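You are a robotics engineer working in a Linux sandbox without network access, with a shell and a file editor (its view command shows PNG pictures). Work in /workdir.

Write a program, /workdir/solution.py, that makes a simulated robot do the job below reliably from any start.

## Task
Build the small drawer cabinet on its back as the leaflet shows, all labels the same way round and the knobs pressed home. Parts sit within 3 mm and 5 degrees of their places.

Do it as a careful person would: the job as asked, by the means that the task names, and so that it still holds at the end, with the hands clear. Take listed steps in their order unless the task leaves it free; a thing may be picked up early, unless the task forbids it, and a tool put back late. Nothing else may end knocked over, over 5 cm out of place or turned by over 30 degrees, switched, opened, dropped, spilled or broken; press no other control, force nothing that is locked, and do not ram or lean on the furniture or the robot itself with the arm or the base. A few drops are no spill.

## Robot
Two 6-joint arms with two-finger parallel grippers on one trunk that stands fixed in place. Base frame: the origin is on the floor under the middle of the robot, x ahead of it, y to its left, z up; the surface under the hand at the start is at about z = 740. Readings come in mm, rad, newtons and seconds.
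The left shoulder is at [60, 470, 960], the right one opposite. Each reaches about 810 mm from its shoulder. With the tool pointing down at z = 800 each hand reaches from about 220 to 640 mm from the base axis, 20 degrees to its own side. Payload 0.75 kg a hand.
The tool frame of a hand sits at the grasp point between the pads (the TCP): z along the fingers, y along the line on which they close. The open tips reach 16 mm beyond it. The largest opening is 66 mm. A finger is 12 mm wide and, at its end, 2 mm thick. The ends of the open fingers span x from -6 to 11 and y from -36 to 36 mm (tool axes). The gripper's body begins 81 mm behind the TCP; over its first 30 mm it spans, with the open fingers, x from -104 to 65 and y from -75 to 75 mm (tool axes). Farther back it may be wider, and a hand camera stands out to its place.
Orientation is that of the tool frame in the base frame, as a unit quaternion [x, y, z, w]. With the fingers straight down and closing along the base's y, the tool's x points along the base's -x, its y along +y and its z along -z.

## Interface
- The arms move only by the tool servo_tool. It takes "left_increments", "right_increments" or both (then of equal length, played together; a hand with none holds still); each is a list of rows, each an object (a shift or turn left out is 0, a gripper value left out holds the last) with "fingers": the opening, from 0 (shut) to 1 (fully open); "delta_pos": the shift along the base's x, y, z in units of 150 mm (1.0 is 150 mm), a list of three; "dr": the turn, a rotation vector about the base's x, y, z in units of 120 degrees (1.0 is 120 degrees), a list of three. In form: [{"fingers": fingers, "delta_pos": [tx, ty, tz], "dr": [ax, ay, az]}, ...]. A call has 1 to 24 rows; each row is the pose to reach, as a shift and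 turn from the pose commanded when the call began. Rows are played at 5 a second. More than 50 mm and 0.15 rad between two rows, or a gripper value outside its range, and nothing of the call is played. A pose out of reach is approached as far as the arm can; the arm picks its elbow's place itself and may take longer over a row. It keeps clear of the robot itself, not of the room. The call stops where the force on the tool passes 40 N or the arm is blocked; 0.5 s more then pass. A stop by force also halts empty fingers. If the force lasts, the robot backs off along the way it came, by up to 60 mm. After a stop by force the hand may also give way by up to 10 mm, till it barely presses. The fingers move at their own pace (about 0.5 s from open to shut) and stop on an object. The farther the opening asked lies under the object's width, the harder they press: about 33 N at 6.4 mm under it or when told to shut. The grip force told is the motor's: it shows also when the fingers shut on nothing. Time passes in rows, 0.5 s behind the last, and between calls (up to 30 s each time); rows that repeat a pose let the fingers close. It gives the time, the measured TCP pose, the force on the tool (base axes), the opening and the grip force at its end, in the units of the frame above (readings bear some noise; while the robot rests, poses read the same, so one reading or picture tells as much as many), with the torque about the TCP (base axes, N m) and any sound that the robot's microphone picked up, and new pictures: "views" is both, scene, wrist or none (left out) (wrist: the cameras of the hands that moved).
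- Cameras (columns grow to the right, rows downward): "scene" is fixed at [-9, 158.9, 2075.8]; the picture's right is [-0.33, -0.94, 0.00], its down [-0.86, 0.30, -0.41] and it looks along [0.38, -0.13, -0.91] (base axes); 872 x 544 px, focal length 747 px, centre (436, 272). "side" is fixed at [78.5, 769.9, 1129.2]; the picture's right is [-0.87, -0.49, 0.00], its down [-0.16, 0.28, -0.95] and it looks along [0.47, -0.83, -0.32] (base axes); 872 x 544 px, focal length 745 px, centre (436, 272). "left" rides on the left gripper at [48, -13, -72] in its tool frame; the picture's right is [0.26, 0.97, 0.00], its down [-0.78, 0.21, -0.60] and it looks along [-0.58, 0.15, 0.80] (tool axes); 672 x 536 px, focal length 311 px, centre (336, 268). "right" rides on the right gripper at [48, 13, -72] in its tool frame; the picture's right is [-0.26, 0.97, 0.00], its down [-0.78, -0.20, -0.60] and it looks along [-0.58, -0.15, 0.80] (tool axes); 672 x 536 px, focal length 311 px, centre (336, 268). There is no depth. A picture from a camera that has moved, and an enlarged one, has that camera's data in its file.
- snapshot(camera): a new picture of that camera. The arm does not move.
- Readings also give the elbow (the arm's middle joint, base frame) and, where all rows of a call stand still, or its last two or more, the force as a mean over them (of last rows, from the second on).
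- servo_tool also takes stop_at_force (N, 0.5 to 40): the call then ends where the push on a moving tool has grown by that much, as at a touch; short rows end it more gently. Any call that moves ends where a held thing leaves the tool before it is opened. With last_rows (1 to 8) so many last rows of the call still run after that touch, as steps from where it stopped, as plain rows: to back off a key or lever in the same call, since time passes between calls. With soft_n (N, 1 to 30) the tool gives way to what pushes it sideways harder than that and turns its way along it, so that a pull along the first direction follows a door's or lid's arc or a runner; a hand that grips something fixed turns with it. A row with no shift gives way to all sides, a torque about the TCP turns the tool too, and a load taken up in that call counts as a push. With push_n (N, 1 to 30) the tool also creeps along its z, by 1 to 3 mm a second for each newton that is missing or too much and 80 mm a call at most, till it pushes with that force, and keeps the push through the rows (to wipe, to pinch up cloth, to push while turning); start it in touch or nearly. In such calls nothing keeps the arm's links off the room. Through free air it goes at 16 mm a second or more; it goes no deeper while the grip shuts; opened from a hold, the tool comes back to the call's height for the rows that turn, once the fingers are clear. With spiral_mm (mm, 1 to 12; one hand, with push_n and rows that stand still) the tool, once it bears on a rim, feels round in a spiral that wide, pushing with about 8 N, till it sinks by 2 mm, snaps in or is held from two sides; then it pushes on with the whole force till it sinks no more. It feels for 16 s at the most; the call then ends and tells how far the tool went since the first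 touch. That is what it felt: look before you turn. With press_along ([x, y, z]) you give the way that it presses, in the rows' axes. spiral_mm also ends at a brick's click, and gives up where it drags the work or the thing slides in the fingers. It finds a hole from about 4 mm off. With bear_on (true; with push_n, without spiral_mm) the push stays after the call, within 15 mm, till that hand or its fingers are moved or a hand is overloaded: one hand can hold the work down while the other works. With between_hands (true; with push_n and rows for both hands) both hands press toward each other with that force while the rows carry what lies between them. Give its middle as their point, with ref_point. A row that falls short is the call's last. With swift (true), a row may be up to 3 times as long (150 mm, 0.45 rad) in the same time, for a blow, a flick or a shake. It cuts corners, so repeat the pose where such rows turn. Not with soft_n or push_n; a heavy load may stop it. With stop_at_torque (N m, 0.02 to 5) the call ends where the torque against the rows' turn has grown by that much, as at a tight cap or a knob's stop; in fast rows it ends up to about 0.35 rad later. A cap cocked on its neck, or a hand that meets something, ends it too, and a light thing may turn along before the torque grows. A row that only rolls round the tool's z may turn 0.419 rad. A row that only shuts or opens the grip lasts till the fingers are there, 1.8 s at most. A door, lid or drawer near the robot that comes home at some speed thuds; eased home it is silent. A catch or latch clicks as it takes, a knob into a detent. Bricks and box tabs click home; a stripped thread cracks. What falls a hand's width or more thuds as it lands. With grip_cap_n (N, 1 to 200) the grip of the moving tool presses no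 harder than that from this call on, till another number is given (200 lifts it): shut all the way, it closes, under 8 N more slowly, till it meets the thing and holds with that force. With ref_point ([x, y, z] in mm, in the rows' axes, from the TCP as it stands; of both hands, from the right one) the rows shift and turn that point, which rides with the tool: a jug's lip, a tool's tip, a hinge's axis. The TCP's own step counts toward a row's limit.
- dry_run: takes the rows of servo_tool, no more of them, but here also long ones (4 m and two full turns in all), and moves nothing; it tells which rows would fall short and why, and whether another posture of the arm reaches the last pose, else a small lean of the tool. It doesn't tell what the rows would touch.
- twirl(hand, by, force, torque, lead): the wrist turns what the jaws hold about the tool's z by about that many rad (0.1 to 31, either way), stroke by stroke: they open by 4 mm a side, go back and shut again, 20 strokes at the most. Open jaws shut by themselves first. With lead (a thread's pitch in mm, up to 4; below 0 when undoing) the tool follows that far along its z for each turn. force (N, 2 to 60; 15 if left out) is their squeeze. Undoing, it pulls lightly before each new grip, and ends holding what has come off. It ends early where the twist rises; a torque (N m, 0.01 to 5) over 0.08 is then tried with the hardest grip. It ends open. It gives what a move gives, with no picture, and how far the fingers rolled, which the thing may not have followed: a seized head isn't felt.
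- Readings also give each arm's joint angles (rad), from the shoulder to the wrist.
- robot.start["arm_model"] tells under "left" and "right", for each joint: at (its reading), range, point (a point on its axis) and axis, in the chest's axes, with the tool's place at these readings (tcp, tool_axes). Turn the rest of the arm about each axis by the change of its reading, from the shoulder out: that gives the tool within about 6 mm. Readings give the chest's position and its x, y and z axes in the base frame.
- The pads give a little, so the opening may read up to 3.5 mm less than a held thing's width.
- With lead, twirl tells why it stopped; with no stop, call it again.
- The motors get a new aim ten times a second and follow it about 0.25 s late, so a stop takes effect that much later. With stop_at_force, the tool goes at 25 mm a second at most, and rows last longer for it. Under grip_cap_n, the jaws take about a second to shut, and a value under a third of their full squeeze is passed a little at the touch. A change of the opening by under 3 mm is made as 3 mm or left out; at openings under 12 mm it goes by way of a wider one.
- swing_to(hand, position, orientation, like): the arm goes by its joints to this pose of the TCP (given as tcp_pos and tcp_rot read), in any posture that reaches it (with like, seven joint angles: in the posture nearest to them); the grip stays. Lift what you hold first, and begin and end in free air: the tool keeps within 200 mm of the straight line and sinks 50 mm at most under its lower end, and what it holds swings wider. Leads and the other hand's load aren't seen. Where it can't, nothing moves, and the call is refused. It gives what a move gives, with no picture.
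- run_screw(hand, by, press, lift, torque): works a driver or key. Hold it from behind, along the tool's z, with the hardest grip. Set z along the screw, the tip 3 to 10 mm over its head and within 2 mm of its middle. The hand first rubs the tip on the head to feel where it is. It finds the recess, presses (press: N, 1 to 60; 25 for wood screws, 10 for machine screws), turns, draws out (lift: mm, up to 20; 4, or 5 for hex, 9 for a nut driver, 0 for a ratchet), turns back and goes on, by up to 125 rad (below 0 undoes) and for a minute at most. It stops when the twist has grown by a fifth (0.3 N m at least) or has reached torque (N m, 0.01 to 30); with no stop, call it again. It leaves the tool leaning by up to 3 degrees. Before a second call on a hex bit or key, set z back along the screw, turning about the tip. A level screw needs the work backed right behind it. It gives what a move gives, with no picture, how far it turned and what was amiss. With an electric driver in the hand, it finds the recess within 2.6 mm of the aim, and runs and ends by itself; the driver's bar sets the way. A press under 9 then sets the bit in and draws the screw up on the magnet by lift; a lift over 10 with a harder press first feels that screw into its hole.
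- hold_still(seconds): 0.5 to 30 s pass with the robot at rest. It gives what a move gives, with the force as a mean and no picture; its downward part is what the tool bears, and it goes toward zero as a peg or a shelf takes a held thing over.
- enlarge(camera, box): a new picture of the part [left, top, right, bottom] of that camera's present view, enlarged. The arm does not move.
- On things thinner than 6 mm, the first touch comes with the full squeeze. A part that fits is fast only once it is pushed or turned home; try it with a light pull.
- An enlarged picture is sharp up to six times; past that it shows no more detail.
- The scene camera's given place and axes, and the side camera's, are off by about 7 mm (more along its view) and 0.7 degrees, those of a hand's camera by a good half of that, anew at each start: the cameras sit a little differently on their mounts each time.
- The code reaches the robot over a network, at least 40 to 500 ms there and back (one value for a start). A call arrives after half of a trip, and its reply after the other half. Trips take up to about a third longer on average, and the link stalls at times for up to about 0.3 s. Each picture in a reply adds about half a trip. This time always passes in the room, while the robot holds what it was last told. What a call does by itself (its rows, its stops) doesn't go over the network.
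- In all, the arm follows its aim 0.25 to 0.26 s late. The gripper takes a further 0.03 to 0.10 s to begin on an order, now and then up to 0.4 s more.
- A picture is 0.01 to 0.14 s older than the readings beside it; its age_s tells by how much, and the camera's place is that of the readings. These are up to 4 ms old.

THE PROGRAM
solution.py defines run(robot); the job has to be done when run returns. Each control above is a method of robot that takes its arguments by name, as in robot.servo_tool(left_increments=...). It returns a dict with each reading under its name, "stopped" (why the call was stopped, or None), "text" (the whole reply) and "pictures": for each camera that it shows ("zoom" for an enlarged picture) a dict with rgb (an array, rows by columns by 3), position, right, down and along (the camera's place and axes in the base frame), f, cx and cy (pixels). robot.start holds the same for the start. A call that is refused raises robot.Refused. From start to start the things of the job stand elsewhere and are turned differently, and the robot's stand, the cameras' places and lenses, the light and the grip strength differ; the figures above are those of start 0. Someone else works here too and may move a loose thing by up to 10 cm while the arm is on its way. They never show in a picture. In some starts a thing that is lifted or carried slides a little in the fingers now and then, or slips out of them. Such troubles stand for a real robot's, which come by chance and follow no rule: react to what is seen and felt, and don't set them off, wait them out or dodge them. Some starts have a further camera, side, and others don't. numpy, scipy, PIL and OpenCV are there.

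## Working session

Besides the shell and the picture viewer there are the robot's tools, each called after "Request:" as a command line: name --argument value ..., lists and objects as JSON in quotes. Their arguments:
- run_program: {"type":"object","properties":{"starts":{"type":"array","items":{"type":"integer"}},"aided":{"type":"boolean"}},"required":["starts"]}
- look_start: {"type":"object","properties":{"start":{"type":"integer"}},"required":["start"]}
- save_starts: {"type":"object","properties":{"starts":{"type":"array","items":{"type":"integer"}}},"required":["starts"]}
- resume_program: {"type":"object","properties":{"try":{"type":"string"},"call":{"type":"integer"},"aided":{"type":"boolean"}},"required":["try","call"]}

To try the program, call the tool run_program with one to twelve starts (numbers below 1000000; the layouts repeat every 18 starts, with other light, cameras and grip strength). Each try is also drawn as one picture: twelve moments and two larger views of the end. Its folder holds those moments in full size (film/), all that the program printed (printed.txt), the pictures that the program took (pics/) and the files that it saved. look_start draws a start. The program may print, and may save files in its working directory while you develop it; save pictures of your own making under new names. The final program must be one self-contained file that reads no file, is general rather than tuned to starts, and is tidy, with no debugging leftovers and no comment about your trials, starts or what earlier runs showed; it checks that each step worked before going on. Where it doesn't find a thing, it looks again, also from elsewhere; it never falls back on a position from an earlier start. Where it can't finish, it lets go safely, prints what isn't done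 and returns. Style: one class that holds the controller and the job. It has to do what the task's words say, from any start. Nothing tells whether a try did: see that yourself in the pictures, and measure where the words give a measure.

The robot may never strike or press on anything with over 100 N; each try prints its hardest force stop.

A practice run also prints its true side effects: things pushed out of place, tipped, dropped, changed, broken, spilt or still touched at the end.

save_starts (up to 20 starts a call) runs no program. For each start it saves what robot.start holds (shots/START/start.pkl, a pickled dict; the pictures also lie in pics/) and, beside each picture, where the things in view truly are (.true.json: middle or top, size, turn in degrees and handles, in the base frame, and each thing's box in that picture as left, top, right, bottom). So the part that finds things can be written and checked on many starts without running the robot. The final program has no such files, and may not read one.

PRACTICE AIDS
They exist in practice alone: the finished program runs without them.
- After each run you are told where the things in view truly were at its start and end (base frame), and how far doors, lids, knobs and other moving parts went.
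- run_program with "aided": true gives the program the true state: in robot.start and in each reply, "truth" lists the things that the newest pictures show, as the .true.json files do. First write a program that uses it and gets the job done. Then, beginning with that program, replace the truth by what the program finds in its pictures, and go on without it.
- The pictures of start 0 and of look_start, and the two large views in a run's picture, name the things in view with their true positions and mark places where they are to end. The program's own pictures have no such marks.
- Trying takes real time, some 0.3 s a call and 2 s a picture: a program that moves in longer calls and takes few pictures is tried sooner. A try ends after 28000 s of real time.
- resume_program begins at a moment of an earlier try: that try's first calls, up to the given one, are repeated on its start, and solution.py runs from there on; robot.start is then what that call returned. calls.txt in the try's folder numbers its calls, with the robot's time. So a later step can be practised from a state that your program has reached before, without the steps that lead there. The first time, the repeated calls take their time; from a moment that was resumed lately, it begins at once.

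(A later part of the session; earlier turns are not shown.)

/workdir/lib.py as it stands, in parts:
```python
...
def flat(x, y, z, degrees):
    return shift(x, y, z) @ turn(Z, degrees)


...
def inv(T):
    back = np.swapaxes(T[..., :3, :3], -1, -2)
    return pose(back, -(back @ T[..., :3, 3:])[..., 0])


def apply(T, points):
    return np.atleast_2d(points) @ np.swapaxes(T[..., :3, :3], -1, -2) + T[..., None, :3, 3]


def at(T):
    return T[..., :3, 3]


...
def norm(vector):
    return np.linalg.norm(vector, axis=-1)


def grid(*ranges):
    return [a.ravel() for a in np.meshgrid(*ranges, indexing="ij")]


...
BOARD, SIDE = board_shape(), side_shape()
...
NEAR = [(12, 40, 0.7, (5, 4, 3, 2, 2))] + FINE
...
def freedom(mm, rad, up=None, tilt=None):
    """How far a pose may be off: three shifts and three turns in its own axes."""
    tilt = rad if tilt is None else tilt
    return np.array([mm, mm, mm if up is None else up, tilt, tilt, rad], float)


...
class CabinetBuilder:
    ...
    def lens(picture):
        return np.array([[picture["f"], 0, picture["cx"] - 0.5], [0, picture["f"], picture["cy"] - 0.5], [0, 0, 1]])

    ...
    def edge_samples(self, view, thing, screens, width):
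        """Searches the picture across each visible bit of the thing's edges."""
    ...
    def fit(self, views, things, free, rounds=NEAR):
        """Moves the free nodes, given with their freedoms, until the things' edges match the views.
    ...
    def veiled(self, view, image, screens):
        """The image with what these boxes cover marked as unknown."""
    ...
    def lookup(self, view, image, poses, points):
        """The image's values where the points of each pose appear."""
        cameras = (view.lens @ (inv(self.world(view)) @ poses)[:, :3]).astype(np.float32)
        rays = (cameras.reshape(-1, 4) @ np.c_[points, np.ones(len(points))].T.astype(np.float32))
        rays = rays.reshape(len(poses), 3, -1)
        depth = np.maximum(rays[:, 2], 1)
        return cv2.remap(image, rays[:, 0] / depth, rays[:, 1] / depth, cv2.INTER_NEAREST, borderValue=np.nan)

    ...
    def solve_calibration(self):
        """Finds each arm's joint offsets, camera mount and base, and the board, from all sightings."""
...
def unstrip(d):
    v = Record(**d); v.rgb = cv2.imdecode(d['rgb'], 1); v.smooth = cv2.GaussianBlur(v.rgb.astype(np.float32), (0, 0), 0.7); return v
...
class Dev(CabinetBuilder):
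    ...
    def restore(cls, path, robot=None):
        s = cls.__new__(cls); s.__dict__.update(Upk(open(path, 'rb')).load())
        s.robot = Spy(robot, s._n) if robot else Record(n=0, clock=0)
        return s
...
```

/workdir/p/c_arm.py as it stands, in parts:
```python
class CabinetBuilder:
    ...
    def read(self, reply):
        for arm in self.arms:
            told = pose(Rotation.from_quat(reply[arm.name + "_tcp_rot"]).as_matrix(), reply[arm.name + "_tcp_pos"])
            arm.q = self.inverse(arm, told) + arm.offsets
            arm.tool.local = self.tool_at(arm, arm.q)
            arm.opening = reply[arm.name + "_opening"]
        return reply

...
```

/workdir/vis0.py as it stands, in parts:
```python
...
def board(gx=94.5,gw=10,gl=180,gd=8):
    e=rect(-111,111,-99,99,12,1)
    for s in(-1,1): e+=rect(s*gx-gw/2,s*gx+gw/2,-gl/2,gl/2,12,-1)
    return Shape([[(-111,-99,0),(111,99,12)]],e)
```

View /workdir/runs/015_start8/survey.png

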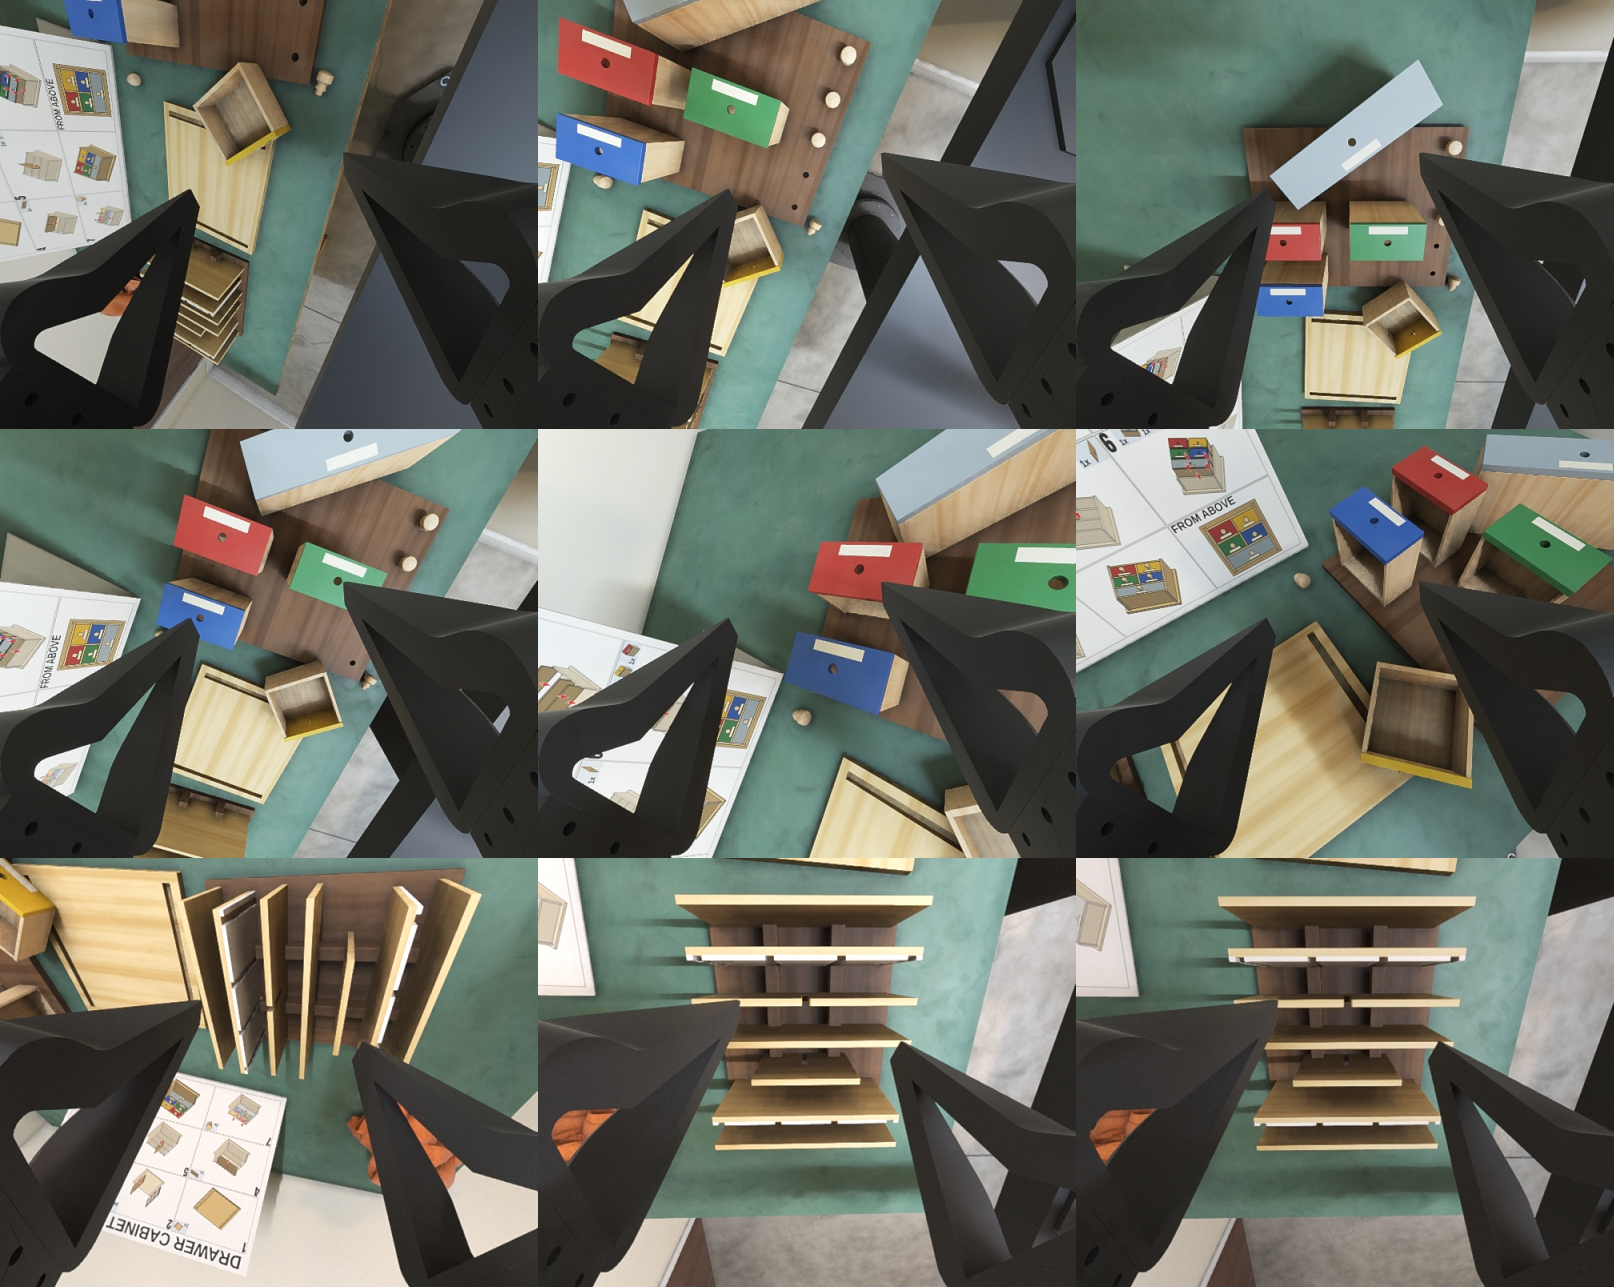

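```bash
cd /workdir && cat > an14.py <<'EOF'
from lib import *
for n in (10,12,8,17,0,15):
  d=Dev.restore(f'runs/015_start{n}/ck_survey.pkl'); V=[unstrip(v) for v in d._x['cal']]
  for arm in d.arms:
    idx=[k for k,s in enumerate(d.sightings) if s.arm is arm]; rows=[]; M=[]
    for j,k in enumerate(idx):
        v=V[k]; d.fit([v],[d.board],[(v,freedom(8,.03))],NEAR); M.append((round(d.board.match,2),d.board.shown))
        s=d.edge_samples(v,d.board,np.concatenate([d.board.local@BOARD.solid,v.screens]),3); ok=(abs(s.place[:,3])<1.5)&(s.weight[:,3]>.3)
        C=apply(inv(v.local),s.points); pull=s.pull@v.local[:3,:3]; xy=C[:,:2]/C[:,2:]; nrm=pull[:,:2]/norm(pull[:,:2])[:,None]
        J=np.zeros((len(C),6*len(idx)+5)); J[:,6*j:6*j+6]=np.c_[pull,np.cross(C,pull)]
        rad=(nrm*xy).sum(1)*v.lens[0,0]; b=BOARD.bright[s.index]@d.board.local[:3,:3].T
        J[:,-5:]=np.c_[rad,rad*(xy**2).sum(1),nrm,np.sign((b*s.pull).sum(1))]
        rows.append((J[ok],s.place[ok,3]))
    J=np.vstack([r[0] for r in rows]); y=np.concatenate([r[1] for r in rows]); x=np.linalg.lstsq(J,y,rcond=None)[0]
    print(n,arm.name,'f',round(v.lens[0,0],1),'df,k1',(x[-5:-3]*100),'% dc',x[-3:-1],'bloom',x[-1:],'rms',np.std(y).round(2),np.std(y-J@x).round(2),[m[0].item() for m in M])
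  if n in(10,12): print(d.solve_calibration()[36:].reshape(-1,6))
EOF
OMP_NUM_THREADS=1 python an14.py
```

```text
10 left f 310.6 df,k1 [ 0.91 -0.55] % dc [-3.43  7.84] bloom [-0.16] rms 0.35 0.3 [0.93, 0.94, 0.76, 0.92, 0.94]
10 right f 310.6 df,k1 [-0.28  0.05] % dc [-0.13 -0.61] bloom [-0.12] rms 0.26 0.24 [0.91, 0.96, 0.95, 0.85, 0.85, 0.93, 0.83, 0.93]
[[-3.44 -0.89  1.61  0.55 -0.19 -0.09]
 [-1.87  1.06 -4.43 -0.68 -1.87  0.18]
 [ 2.09 -4.67  5.59  3.41 -3.24 -1.09]
 [-4.4   1.03  0.24 -3.09  1.96  0.25]
 [ 0.26  3.25 -2.92  0.01  3.15  0.39]
 [ 1.48 -0.48 -0.01  0.26 -0.65  2.04]
 [-1.34  0.28  1.35  0.7  -0.63 -1.87]
 [ 1.24  0.08 -0.31  0.24 -2.17  4.6 ]
 [-0.07  0.87 -0.49 -0.96  0.63 -0.38]
 [-1.01  0.23 -0.57 -0.62 -0.24 -1.91]
 [-0.26 -0.08  0.22  0.27  0.48 -0.8 ]
 [ 0.16  0.   -0.26  0.38  1.87 -1.28]
 [-0.24  0.36  0.01 -0.06  0.56 -0.4 ]]
12 left f 310.6 df,k1 [-0.4   0.15] % dc [-0.61 -1.04] bloom [-0.26] rms 0.29 0.19 [0.99, 0.99, 0.99, 0.98, 0.99, 0.99, 0.99, 0.99]
12 right f 310.6 df,k1 [-0.27 -0.01] % dc [-0.25 -0.35] bloom [-0.17] rms 0.25 0.2 [0.95, 0.98, 0.99, 0.89, 0.87, 0.98, 1.0, 0.98]
[[-2.43 -0.62  0.86  1.39 -0.05  0.6 ]
 [ 1.77  1.09 -1.18 -0.07 -0.64  0.2 ]
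 [-0.99  0.28  0.76  0.26  2.13 -0.44]
 [-1.26  1.15  3.14 -0.45  1.16  0.24]
 [ 1.17 -0.61 -1.48 -0.43  0.06 -1.04]
 [ 0.01  0.01  0.6  -1.33  0.45  0.4 ]
 [-0.14 -1.64 -3.1   1.09 -3.35 -0.26]
 [ 1.84 -0.95  0.19 -0.6   0.17  0.29]
 [ 2.05 -2.11 -0.15  1.06 -0.1  -0.1 ]
 [ 0.35 -0.31 -1.34  1.49 -0.06  0.36]
 [-0.77  0.52  1.97  0.07  0.01 -0.9 ]
 [ 0.62  0.98 -1.64 -0.66  2.5   0.23]
 [-0.44  0.61  0.28 -0.56 -1.21 -2.6 ]
 [ 0.04  0.15  0.56  0.48  1.02  0.74]
 [ 0.18 -0.97 -0.23 -0.78 -0.33 -0.77]
 [-1.39 -0.34  0.58 -0.76 -1.7   3.2 ]]
8 left f 310.6 df,k1 [-0.12 -0.22] % dc [-0.4   0.79] bloom [-0.11] rms 0.22 0.2 [0.88, 0.87, 0.89, 0.86, 0.85, 0.88, 0.88, 0.89]
8 right f 310.6 df,k1 [-0.2   0.25] % dc [ 0.01 -1.25] bloom [-0.07] rms 0.23 0.22 [0.88, 0.88, 0.89, 0.78, 0.83, 0.87, 0.86, 0.8]
17 left f 310.6 df,k1 [0.08 0.08] % dc [ 0.69 -0.78] bloom [-0.27] rms 0.29 0.18 [1.0, 0.99, 1.0, 1.0, 1.0, 1.0, 1.0, 1.0]
17 right f 310.6 df,k1 [-0.28  0.07] % dc [ 0.15 -1.18] bloom [-0.12] rms 0.2 0.16 [1.0, 1.0, 1.0, 1.0, 0.93, 0.99, 1.0, 1.0]
0 left f 310.6 df,k1 [-0.03 -0.2 ] % dc [-0.21  0.16] bloom [-0.09] rms 0.16 0.14 [1.0, 1.0, 1.0, 1.0, 1.0, 1.0, 1.0, 1.0]
0 right f 310.6 df,k1 [-0.05 -0.24] % dc [-0.27  0.09] bloom [-0.11] rms 0.17 0.14 [1.0, 1.0, 1.0, 0.94, 1.0, 1.0, 1.0, 1.0]
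15 left f 310.6 df,k1 [ 0.01 -0.04] % dc [0.2  0.09] bloom [-0.07] rms 0.15 0.13 [0.99, 1.0, 1.0, 1.0, 1.0, 1.0, 1.0, 1.0]
15 right f 310.6 df,k1 [ 0.03 -0.2 ] % dc [0.21 0.38] bloom [-0.15] rms 0.2 0.15 [1.0, 0.98, 1.0, 0.99, 1.0, 1.0, 0.96, 1.0]
```

```bash
cd /workdir && cat > tr.py <<'EOF'
from lib import *
import json
def truth(n):
    T={}
    for f in glob.glob(f'/workdir/shots/{n%18}/pics/*.true.json'):
        for t in json.load(open(f))['things']: T[(t['name'],tuple(t['centre']))]=t
    return list(T.values())
def load(n):
    d=Dev.restore(glob.glob(f'/workdir/runs/01[56]_start{n}/ck_survey.pkl')[0]); d.V={k:[unstrip(v) for v in vs] for k,vs in d._x.items()}; d._x=None
    d.off=at(d.board.local)-[t for t in truth(n) if 'board' in t['name']][0]['centre']; d.off[2]=0
    return d
STARTS=[0,1,2,4,6,8,10,12,13,14,15,17]
EOF
cat > an15.py <<'EOF'
from tr import *
S={}
for n in STARTS:
    d=load(n); P={}
    for t in truth(n):
        c=np.array(t['centre'])+d.off
        if 'drawer' in t['name'] and t['tilt']<3: P[t['name'][:6]]=apply(flat(*c,t['yaw']),[(x,0,44) for x in(-32,-20,20,32)])
        if 'knob' in t['name'] and t['centre'][2]==758: P['knob']=c[None]+[0,0,12]; P['tray']=c[None]+[22,25,-6]; P['table']=c[None]+[[-55,0,-18],[-55,30,-18]]
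        if 'board' in t['name']: P['board']=c[None]+[[0,0,6],[20,20,6]]
    for v in d.V['right']:
        ims=[d.veiled(v,v.smooth[...,c],v.screens) for c in range(3)]
        for k,p in P.items():
            c=np.array([d.lookup(v,im,np.eye(4)[None],p)[0] for im in ims]).T; c=c[~np.isnan(c[:,0])]
            if len(c): S.setdefault(k,[]).append((n,*np.median(c,0)))
import matplotlib; matplotlib.use('Agg'); import matplotlib.pyplot as plt
fig,ax=plt.subplots(1,2,figsize=(15,7))
for k,v in S.items():
    v=np.array(v); L=np.log(v[:,1:]+5); ax[0].scatter(L[:,0]-L[:,1],L[:,2]-L[:,1],label=k,s=14); ax[1].scatter(v[:,2],v[:,1],s=14)
ax[0].legend(); ax[0].grid(); ax[0].set_xlabel('log R/G'); ax[0].set_ylabel('log B/G'); ax[1].set_xlabel('G'); ax[1].set_ylabel('R'); plt.tight_layout(); plt.savefig('v/a.png',dpi=90)
EOF
python an15.py
```

```text
Traceback (most recent call last):
  File "/workdir/an15.py", line 15, in <module>
    import matplotlib; matplotlib.use('Agg'); import matplotlib.pyplot as plt
    ^^^^^^^^^^^^^^^^^
ModuleNotFoundError: No module named 'matplotlib'
```

View /workdir/v/a.png

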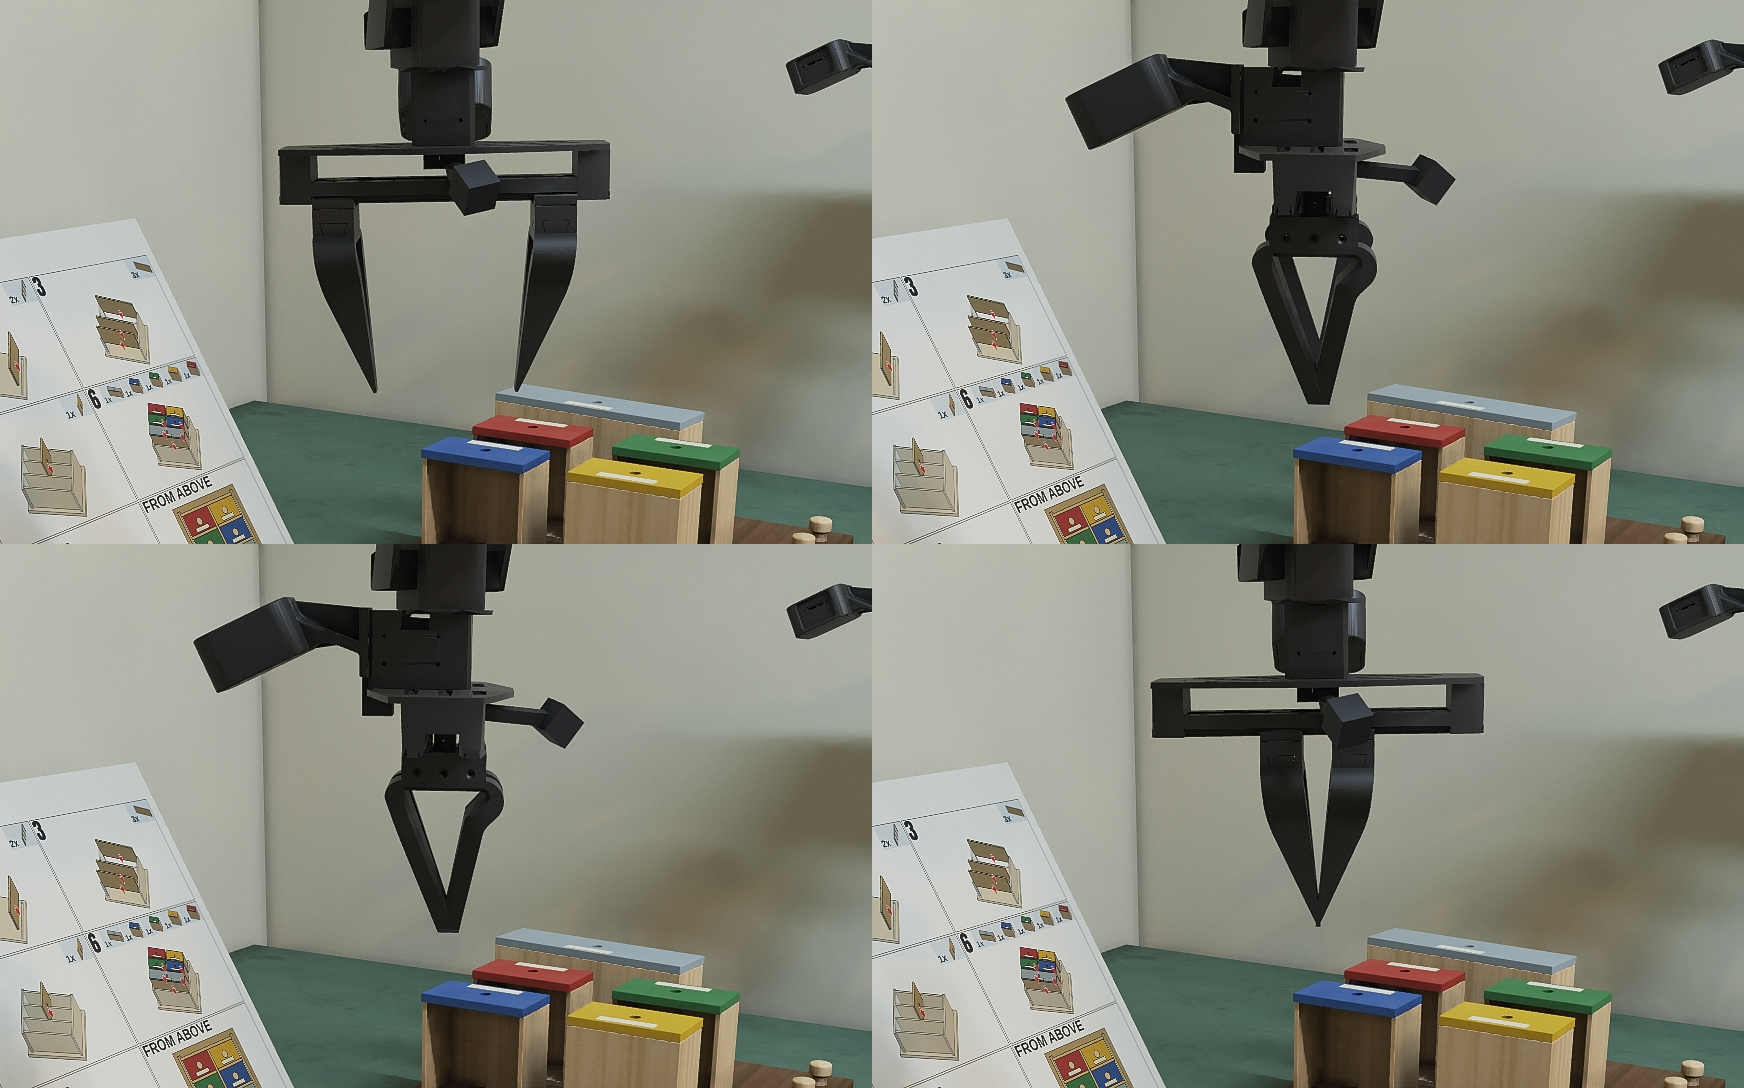

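```bash
cd /workdir && python - <<'EOF'
s=open('an15.py').read()
s=s[:s.index('import matplotlib')]+'''
im=np.full((700,800,3),255,np.uint8); f=lambda u,v:(int(300+u*300),int(300-v*250))
for g in np.arange(-1.5,1.6,.25):
    cv2.line(im,f(g,-2),f(g,2),(220,)*3); cv2.line(im,f(-2,g),f(2,g),(220,)*3); cv2.putText(im,str(g),f(g,-1.55),0,.35,(0,0,0)); cv2.putText(im,str(g),f(-1,g),0,.35,(0,0,0))
C={'red dr':(255,0,0),'yellow':(200,200,0),'green ':(0,200,0),'blue d':(0,0,255),'wide d':(100,180,255),'knob':(255,0,255),'tray':(90,40,0),'table':(0,90,90),'board':(255,140,0)}
for k,v in S.items():
    v=np.array(v); L=np.log(v[:,1:]+5); print(k,np.percentile(v[:,1:],[5,50,95],axis=0).round().tolist())
    for l in L: cv2.circle(im,f(l[0]-l[1],l[2]-l[1]),2,C[k],-1)
cv2.imwrite('v/b.png',im[...,::-1])
'''
open('an15.py','w').write(s)
EOF
python an15.py
```

```text
yellow [[203.0, 174.0, 55.0], [241.0, 221.0, 91.0], [255.0, 254.0, 147.0]]
green  [[66.0, 128.0, 82.0], [95.0, 175.0, 120.0], [121.0, 204.0, 150.0]]
tray [[101.0, 78.0, 62.0], [141.0, 118.0, 95.0], [193.0, 222.0, 186.0]]
red dr [[160.0, 60.0, 52.0], [194.0, 79.0, 72.0], [220.0, 92.0, 87.0]]
blue d [[55.0, 89.0, 149.0], [72.0, 116.0, 193.0], [95.0, 155.0, 252.0]]
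knob [[203.0, 188.0, 156.0], [247.0, 238.0, 214.0], [255.0, 254.0, 239.0]]
table [[91.0, 119.0, 114.0], [122.0, 158.0, 152.0], [143.0, 183.0, 178.0]]
board [[206.0, 182.0, 132.0], [235.0, 215.0, 165.0], [255.0, 255.0, 227.0]]
wide d [[151.0, 165.0, 173.0], [184.0, 199.0, 209.0], [212.0, 228.0, 244.0]]
```

View /workdir/v/b.png

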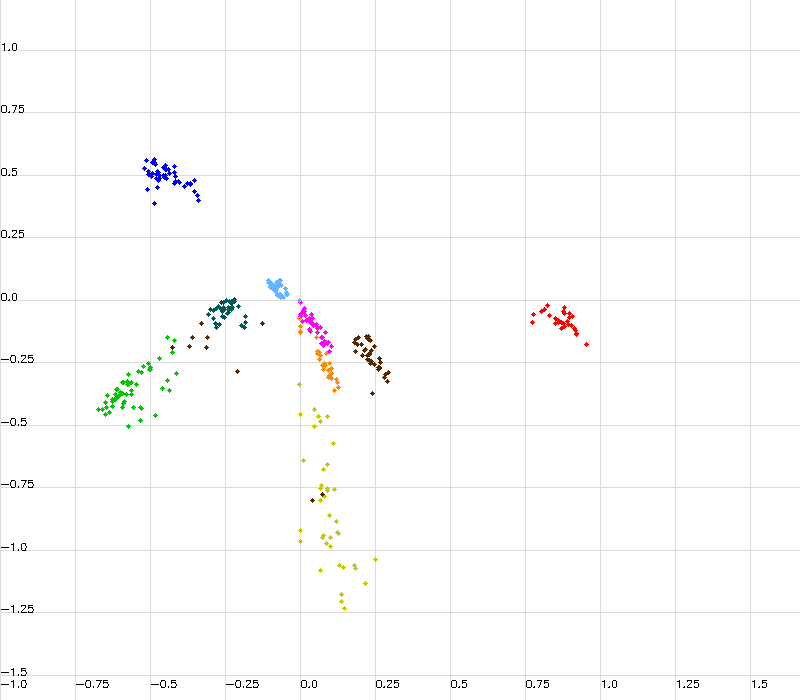

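```bash
cd /workdir && cat mk.sh && wc -l p/*.py devkit.py tr.py x/*.py && cat p/a_geom.py p/b_kit.py
```

```text
#!/bin/bash
# mk.sh [experiment file] [resume checkpoint]: builds lib.py (offline) and solution.py
cd /workdir
cat p/[a-y]_*.py devkit.py > lib.py
if [ -z "$1" ]; then cat p/[a-z]_*.py > solution.py; else cat lib.py "$1" > solution.py; fi
if [ -n "$2" ]; then echo "RESUME = '/workdir/$2'" >> solution.py; python -c "
from lib import *
print('resume at call', Dev.restore('$2')._n)"; fi
python -m py_compile solution.py
  129 p/a_geom.py
  104 p/b_kit.py
  275 p/c_arm.py
  201 p/d_see.py
  113 p/e_find.py
    3 p/z_run.py
   72 devkit.py
   12 tr.py
   11 x/cal.py
   13 x/survey.py
  933 total
"""Builds the small drawer cabinet on its back with two arms and their hand cameras.

Lengths are in mm. A pose is a 4 x 4 matrix, and a box is the matrix that maps the cube
[-1, 1]^3 onto it. Most helpers take whole stacks of them.
"""
from types import SimpleNamespace as Record

import cv2
import numpy as np
from scipy.optimize import least_squares, linear_sum_assignment
from scipy.spatial.transform import Rotation

X, Y, Z = np.eye(3)
CUBE = np.array([(x, y, z) for x in (-1, 1) for y in (-1, 1) for z in (-1, 1)], float)


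# ---------------------------------------------------------------------------- geometry

def pose(axes=np.eye(3), place=np.zeros(3)):
    T = np.zeros(np.broadcast_shapes(np.shape(axes)[:-2], np.shape(place)[:-1]) + (4, 4))
    T[..., :3, :3], T[..., :3, 3], T[..., 3, 3] = axes, place, 1
    return T


def spin(vector):
    vector = np.asarray(vector, float)
    return Rotation.from_rotvec(vector.reshape(-1, 3)).as_matrix().reshape(vector.shape + (3,))


def unspin(axes):
    return Rotation.from_matrix(axes.reshape(-1, 3, 3)).as_rotvec().reshape(axes.shape[:-1])


def shift(x=0, y=0, z=0):
    return pose(place=np.stack(np.broadcast_arrays(x, y, z), -1))


def turn(axis, degrees):
    return pose(spin(np.radians(degrees)[..., None] * axis))


def flat(x, y, z, degrees):
    return shift(x, y, z) @ turn(Z, degrees)


def twist(six):
    return pose(spin(six[..., 3:]), six[..., :3])


def untwist(T):
    return np.concatenate([T[..., :3, 3], unspin(T[..., :3, :3])], -1)


def inv(T):
    back = np.swapaxes(T[..., :3, :3], -1, -2)
    return pose(back, -(back @ T[..., :3, 3:])[..., 0])


def apply(T, points):
    return np.atleast_2d(points) @ np.swapaxes(T[..., :3, :3], -1, -2) + T[..., None, :3, 3]


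def at(T):
    return T[..., :3, 3]


def heading(vector):
    return np.degrees(np.arctan2(vector[..., 1], vector[..., 0]))


def wrap(degrees, period=360):
    return (degrees + period / 2) % period - period / 2


def norm(vector):
    return np.linalg.norm(vector, axis=-1)


def grid(*ranges):
    return [a.ravel() for a in np.meshgrid(*ranges, indexing="ij")]


def between(A, B, share):
    """The poses at these shares of the straight way from A to B."""
    share = np.asarray(share, float)[..., None]
    return pose(A[:3, :3] @ spin(share * unspin(A[:3, :3].T @ B[:3, :3])), at(A) + share * (at(B) - at(A)))


def boxes(*spans):
    """Boxes from rows of x0, x1, y0, y1, z0, z1."""
    spans = np.reshape(spans, (-1, 3, 2)).astype(float)
    return pose(np.eye(3) * np.ptp(spans, axis=2)[:, None] / 2, spans.mean(2))


def grown(some, margin):
    some = some.copy()
    some[..., :3, :3] *= 1 + margin / np.linalg.norm(some[..., :3, :3], axis=-2, keepdims=True)
    return some


def gap(movers, others, far=40.0):
    """For each stack of boxes in movers, its least distance from the others (separating axes)."""
    out = np.full(len(movers), far)
    a, b = np.linalg.norm(movers[..., :3, :3], axis=-2), np.linalg.norm(others[:, :3, :3], axis=-2)
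    axes = others[:, :3, :3] / b[:, None]
    offsets = np.einsum("pnmi,mij->pnmj", at(movers)[:, :, None] - at(others), axes, optimize=True)
    p, n, m = np.nonzero(norm(np.maximum(abs(offsets) - b, 0)) - norm(a)[..., None] < far)
    a, b, t = a[p, n], b[m], offsets[p, n, m]
    R = np.swapaxes(axes[m], 1, 2) @ (movers[p, n, :3, :3] / a[:, None])
    S, i, j = abs(R), [1, 2, 0], [2, 0, 1]
    faces = abs(t) - b - (S * a[:, None]).sum(2)
    own_faces = abs((R * t[..., None]).sum(1)) - a - (S * b[..., None]).sum(1)
    crossed = (abs(t[:, j, None] * R[:, i] - t[:, i, None] * R[:, j]) - 0.05
               - b[:, i, None] * S[:, j] - b[:, j, None] * S[:, i]
               - a[:, None, i] * S[..., j] - a[:, None, j] * S[..., i]) / np.sqrt(np.maximum(1 - R * R, 1e-6))
    np.minimum.at(out, p, np.hstack([faces, own_faces, crossed.reshape(-1, 9)]).max(1))
    return out


def hidden(eye, points, screens):
    """Which points lie in or behind any of the boxes, seen from the eye."""
    back = np.linalg.inv(screens)
    origin = apply(back, eye[None]).astype(np.float32)
    rays = ((points - eye) @ np.swapaxes(back[:, :3, :3], 1, 2) + 1e-9).astype(np.float32)
    middle, half = -origin / rays, 1 / abs(rays)
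    enter, leave = (middle - half).max(2), (middle + half).min(2)
    return ((enter < leave) & (enter > 0) & (enter < 1)).any(0)


# ---------------------------------------------------------------------------- the kit
# A part's frame has its origin in the middle of its underside and x along its length.

TABLE = 740.0
BOARD_TOP, GROOVE_FLOOR, CARCASS_TOP = 12.0, 4.0, 100.0
GROOVE_X, HOUSINGS = 95.5, (-81.0, -27.0, 27.0, 81.0)
RACK_FLOOR, RACK_SLOTS = 8.0, 36.0 * np.arange(-3, 4)
TRAY_TOP = 12.0
NO_SIDE = np.zeros(3)


def outline(x0, x1, y0, y1, z, bright=1):
    """The edges of a level rectangle, each with the side on which the picture is brighter."""
    return [((x0, y0, z), (x1, y0, z), bright * Y), ((x0, y1, z), (x1, y1, z), -bright * Y),
            ((x0, y0, z), (x0, y1, z), bright * X), ((x1, y0, z), (x1, y1, z), -bright * X)]


def posts(xs, ys, z0, z1):
    return [((x, y, z0), (x, y, z1), NO_SIDE) for x in xs for y in ys]


def make_shape(kind, size, edges, solid=None, step=3.0):
    """A part's hull, the boxes that hide things, and points along the edges that show."""
    hull = boxes((-size[0] / 2, size[0] / 2, -size[1] / 2, size[1] / 2, 0, size[2]))
    rows = []
    for a, b, bright in edges:
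        a, b = np.array(a, float), np.array(b, float)
        count = max(1, int(norm(b - a) / step))
        rows += [(a + (b - a) * (k + 0.5) / count, (b - a) / norm(b - a), bright) for k in range(count)]
    points, along, bright = np.swapaxes(rows, 0, 1)
    return Record(kind=kind, size=np.array(size, float), hull=hull, points=points, along=along, bright=bright,
                  solid=grown(hull if solid is None else boxes(*solid), -0.12))


def board_shape():
    edges = outline(-111, 111, -99, 99, BOARD_TOP)
    for x in (-GROOVE_X, GROOVE_X):
        edges += outline(x - 4.8, x + 4.8, -89.3, 89.3, BOARD_TOP, -1)
    return make_shape("board", (222, 198, BOARD_TOP), edges, step=4.0)


def side_shape():
    """The housings face +y."""
    ends = [-89] + [x + d for x in HOUSINGS for d in (-3.3, 3.3)] + [89]
    front, _, *short = outline(-89, 89, -4.5, 4.5, 96)
    edges = [front] + short + posts((-89, 89), (-4.5, 4.5), 0, 96) + outline(-89, 89, -4.5, 4.5, 0, 0)[:2]
    solid = [(-89, 89, -4.5, 1.5, 0, 96)]
    for x0, x1 in zip(ends[::2], ends[1::2]):
        solid.append((x0, x1, -4.5, 4.5, 0, 96))
        edges.append(((x0, 4.5, 96), (x1, 4.5, 96), -Y))
    for x in HOUSINGS:
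        back, _, *cheeks = outline(x - 3.3, x + 3.3, 1.5, 4.5, 96, -1)
        edges += [back] + cheeks + posts((x - 3.3, x + 3.3), (4.5,), 0, 96)
    return make_shape("side", (178, 9, 96), edges, solid)


def panel_shape(kind, length, slot=None):
    a = length / 2
    edges = posts((-a, a), (-3, 3), 0, 88) + outline(-a, a, -3, 3, 0, 0)[:2]
    if slot is None:
        return make_shape(kind, (length, 6, 88), edges + outline(-a, a, -3, 3, 88))
    edges += posts((-3.3, 3.3), (-3, 3), *slot) + outline(-3.3, 3.3, -3, 3, 44, 0)[:2]
    for x0, x1 in [(-a, -3.3), (3.3, a)] if slot[1] == 88 else [(-a, a)]:
        edges += outline(x0, x1, -3, 3, 88)
    solid = [(-a, -3.3, -3, 3, 0, 88), (3.3, a, -3, 3, 0, 88), (-a, a, -3, 3, 44 - slot[0], 88 - slot[0])]
    return make_shape(kind, (length, 6, 88), edges, solid)


BOARD, SIDE = board_shape(), side_shape()
PLAIN = panel_shape("plain panel", 187)
SLOTTED = panel_shape("slotted panel", 187, (44, 88))
UPRIGHT = panel_shape("upright", 101, (0, 44))


# ---------------------------------------------------------------------------- the robot

JOINTS = [0, 1, 3, 4, 5, 6]
FRICTION = np.array([2.0, 11.0, 6.0, 3.0, 4.0, 3.0]) * 1e-3  # half of each joint's dead band, rad
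SAG = np.array([0.0, -19.0, -5.0, 0.0, -2.0, 0.0]) * 1e-3
TIP, FULL_OPENING = 16.0, 66.0
PALM = boxes((-19, 21, -76, 76, -96, -70), (-36, 34, -76, 76, -99, -93), (-39, 26, -23, 23, -132, -86),
             (-114, -39, -23, 23, -139, -92), (20, 68, -28, 28, -95, -68), (-36, 36, -36, 36, -215, -130))
# A finger in slices: x0, x1, how far its inner and outer faces stand from the opening, z0, z1.
FINGER = np.array([(-5, 10, 0, 4.5, 10, 16), (-7, 12, 0.5, 7.5, 4, 10), (-10, 14, 1, 11, -4, 4),
                   (-13, 18, 2, 16, -14, -4), (-19, 23, 3, 21, -28, -14), (-26, 31, 4, 27, -70, -28)])
ROBOT_BODY = boxes((-200, 180, -640, 640, 700, 835), (-60, 150, 380, 560, 835, 910),
                   (-60, 150, -560, -380, 835, 910), (-200, 60, -120, 120, 835, 1700))

# Rounds of an edge fit: search width (px), number of guesses, their spread, shrinking tolerances (px).
FINE = [(4, 1, 0.0, (2, 1.5, 1.5)), (4, 1, 0.0, (1.5, 1.5))]
NEAR = [(12, 40, 0.7, (5, 4, 3, 2, 2))] + FINE
WIDE = [(40, 150, 1.0, (12, 8, 6, 4, 3, 3)), (10, 30, 0.2, (4, 3, 2, 2))] + FINE


def freedom(mm, rad, up=None, tilt=None):
    """How far a pose may be off: three shifts and three turns in its own axes."""
    tilt = rad if tilt is None else tilt
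    return np.array([mm, mm, mm if up is None else up, tilt, tilt, rad], float)


class Setback(Exception):
    """A step did not work out."""
```

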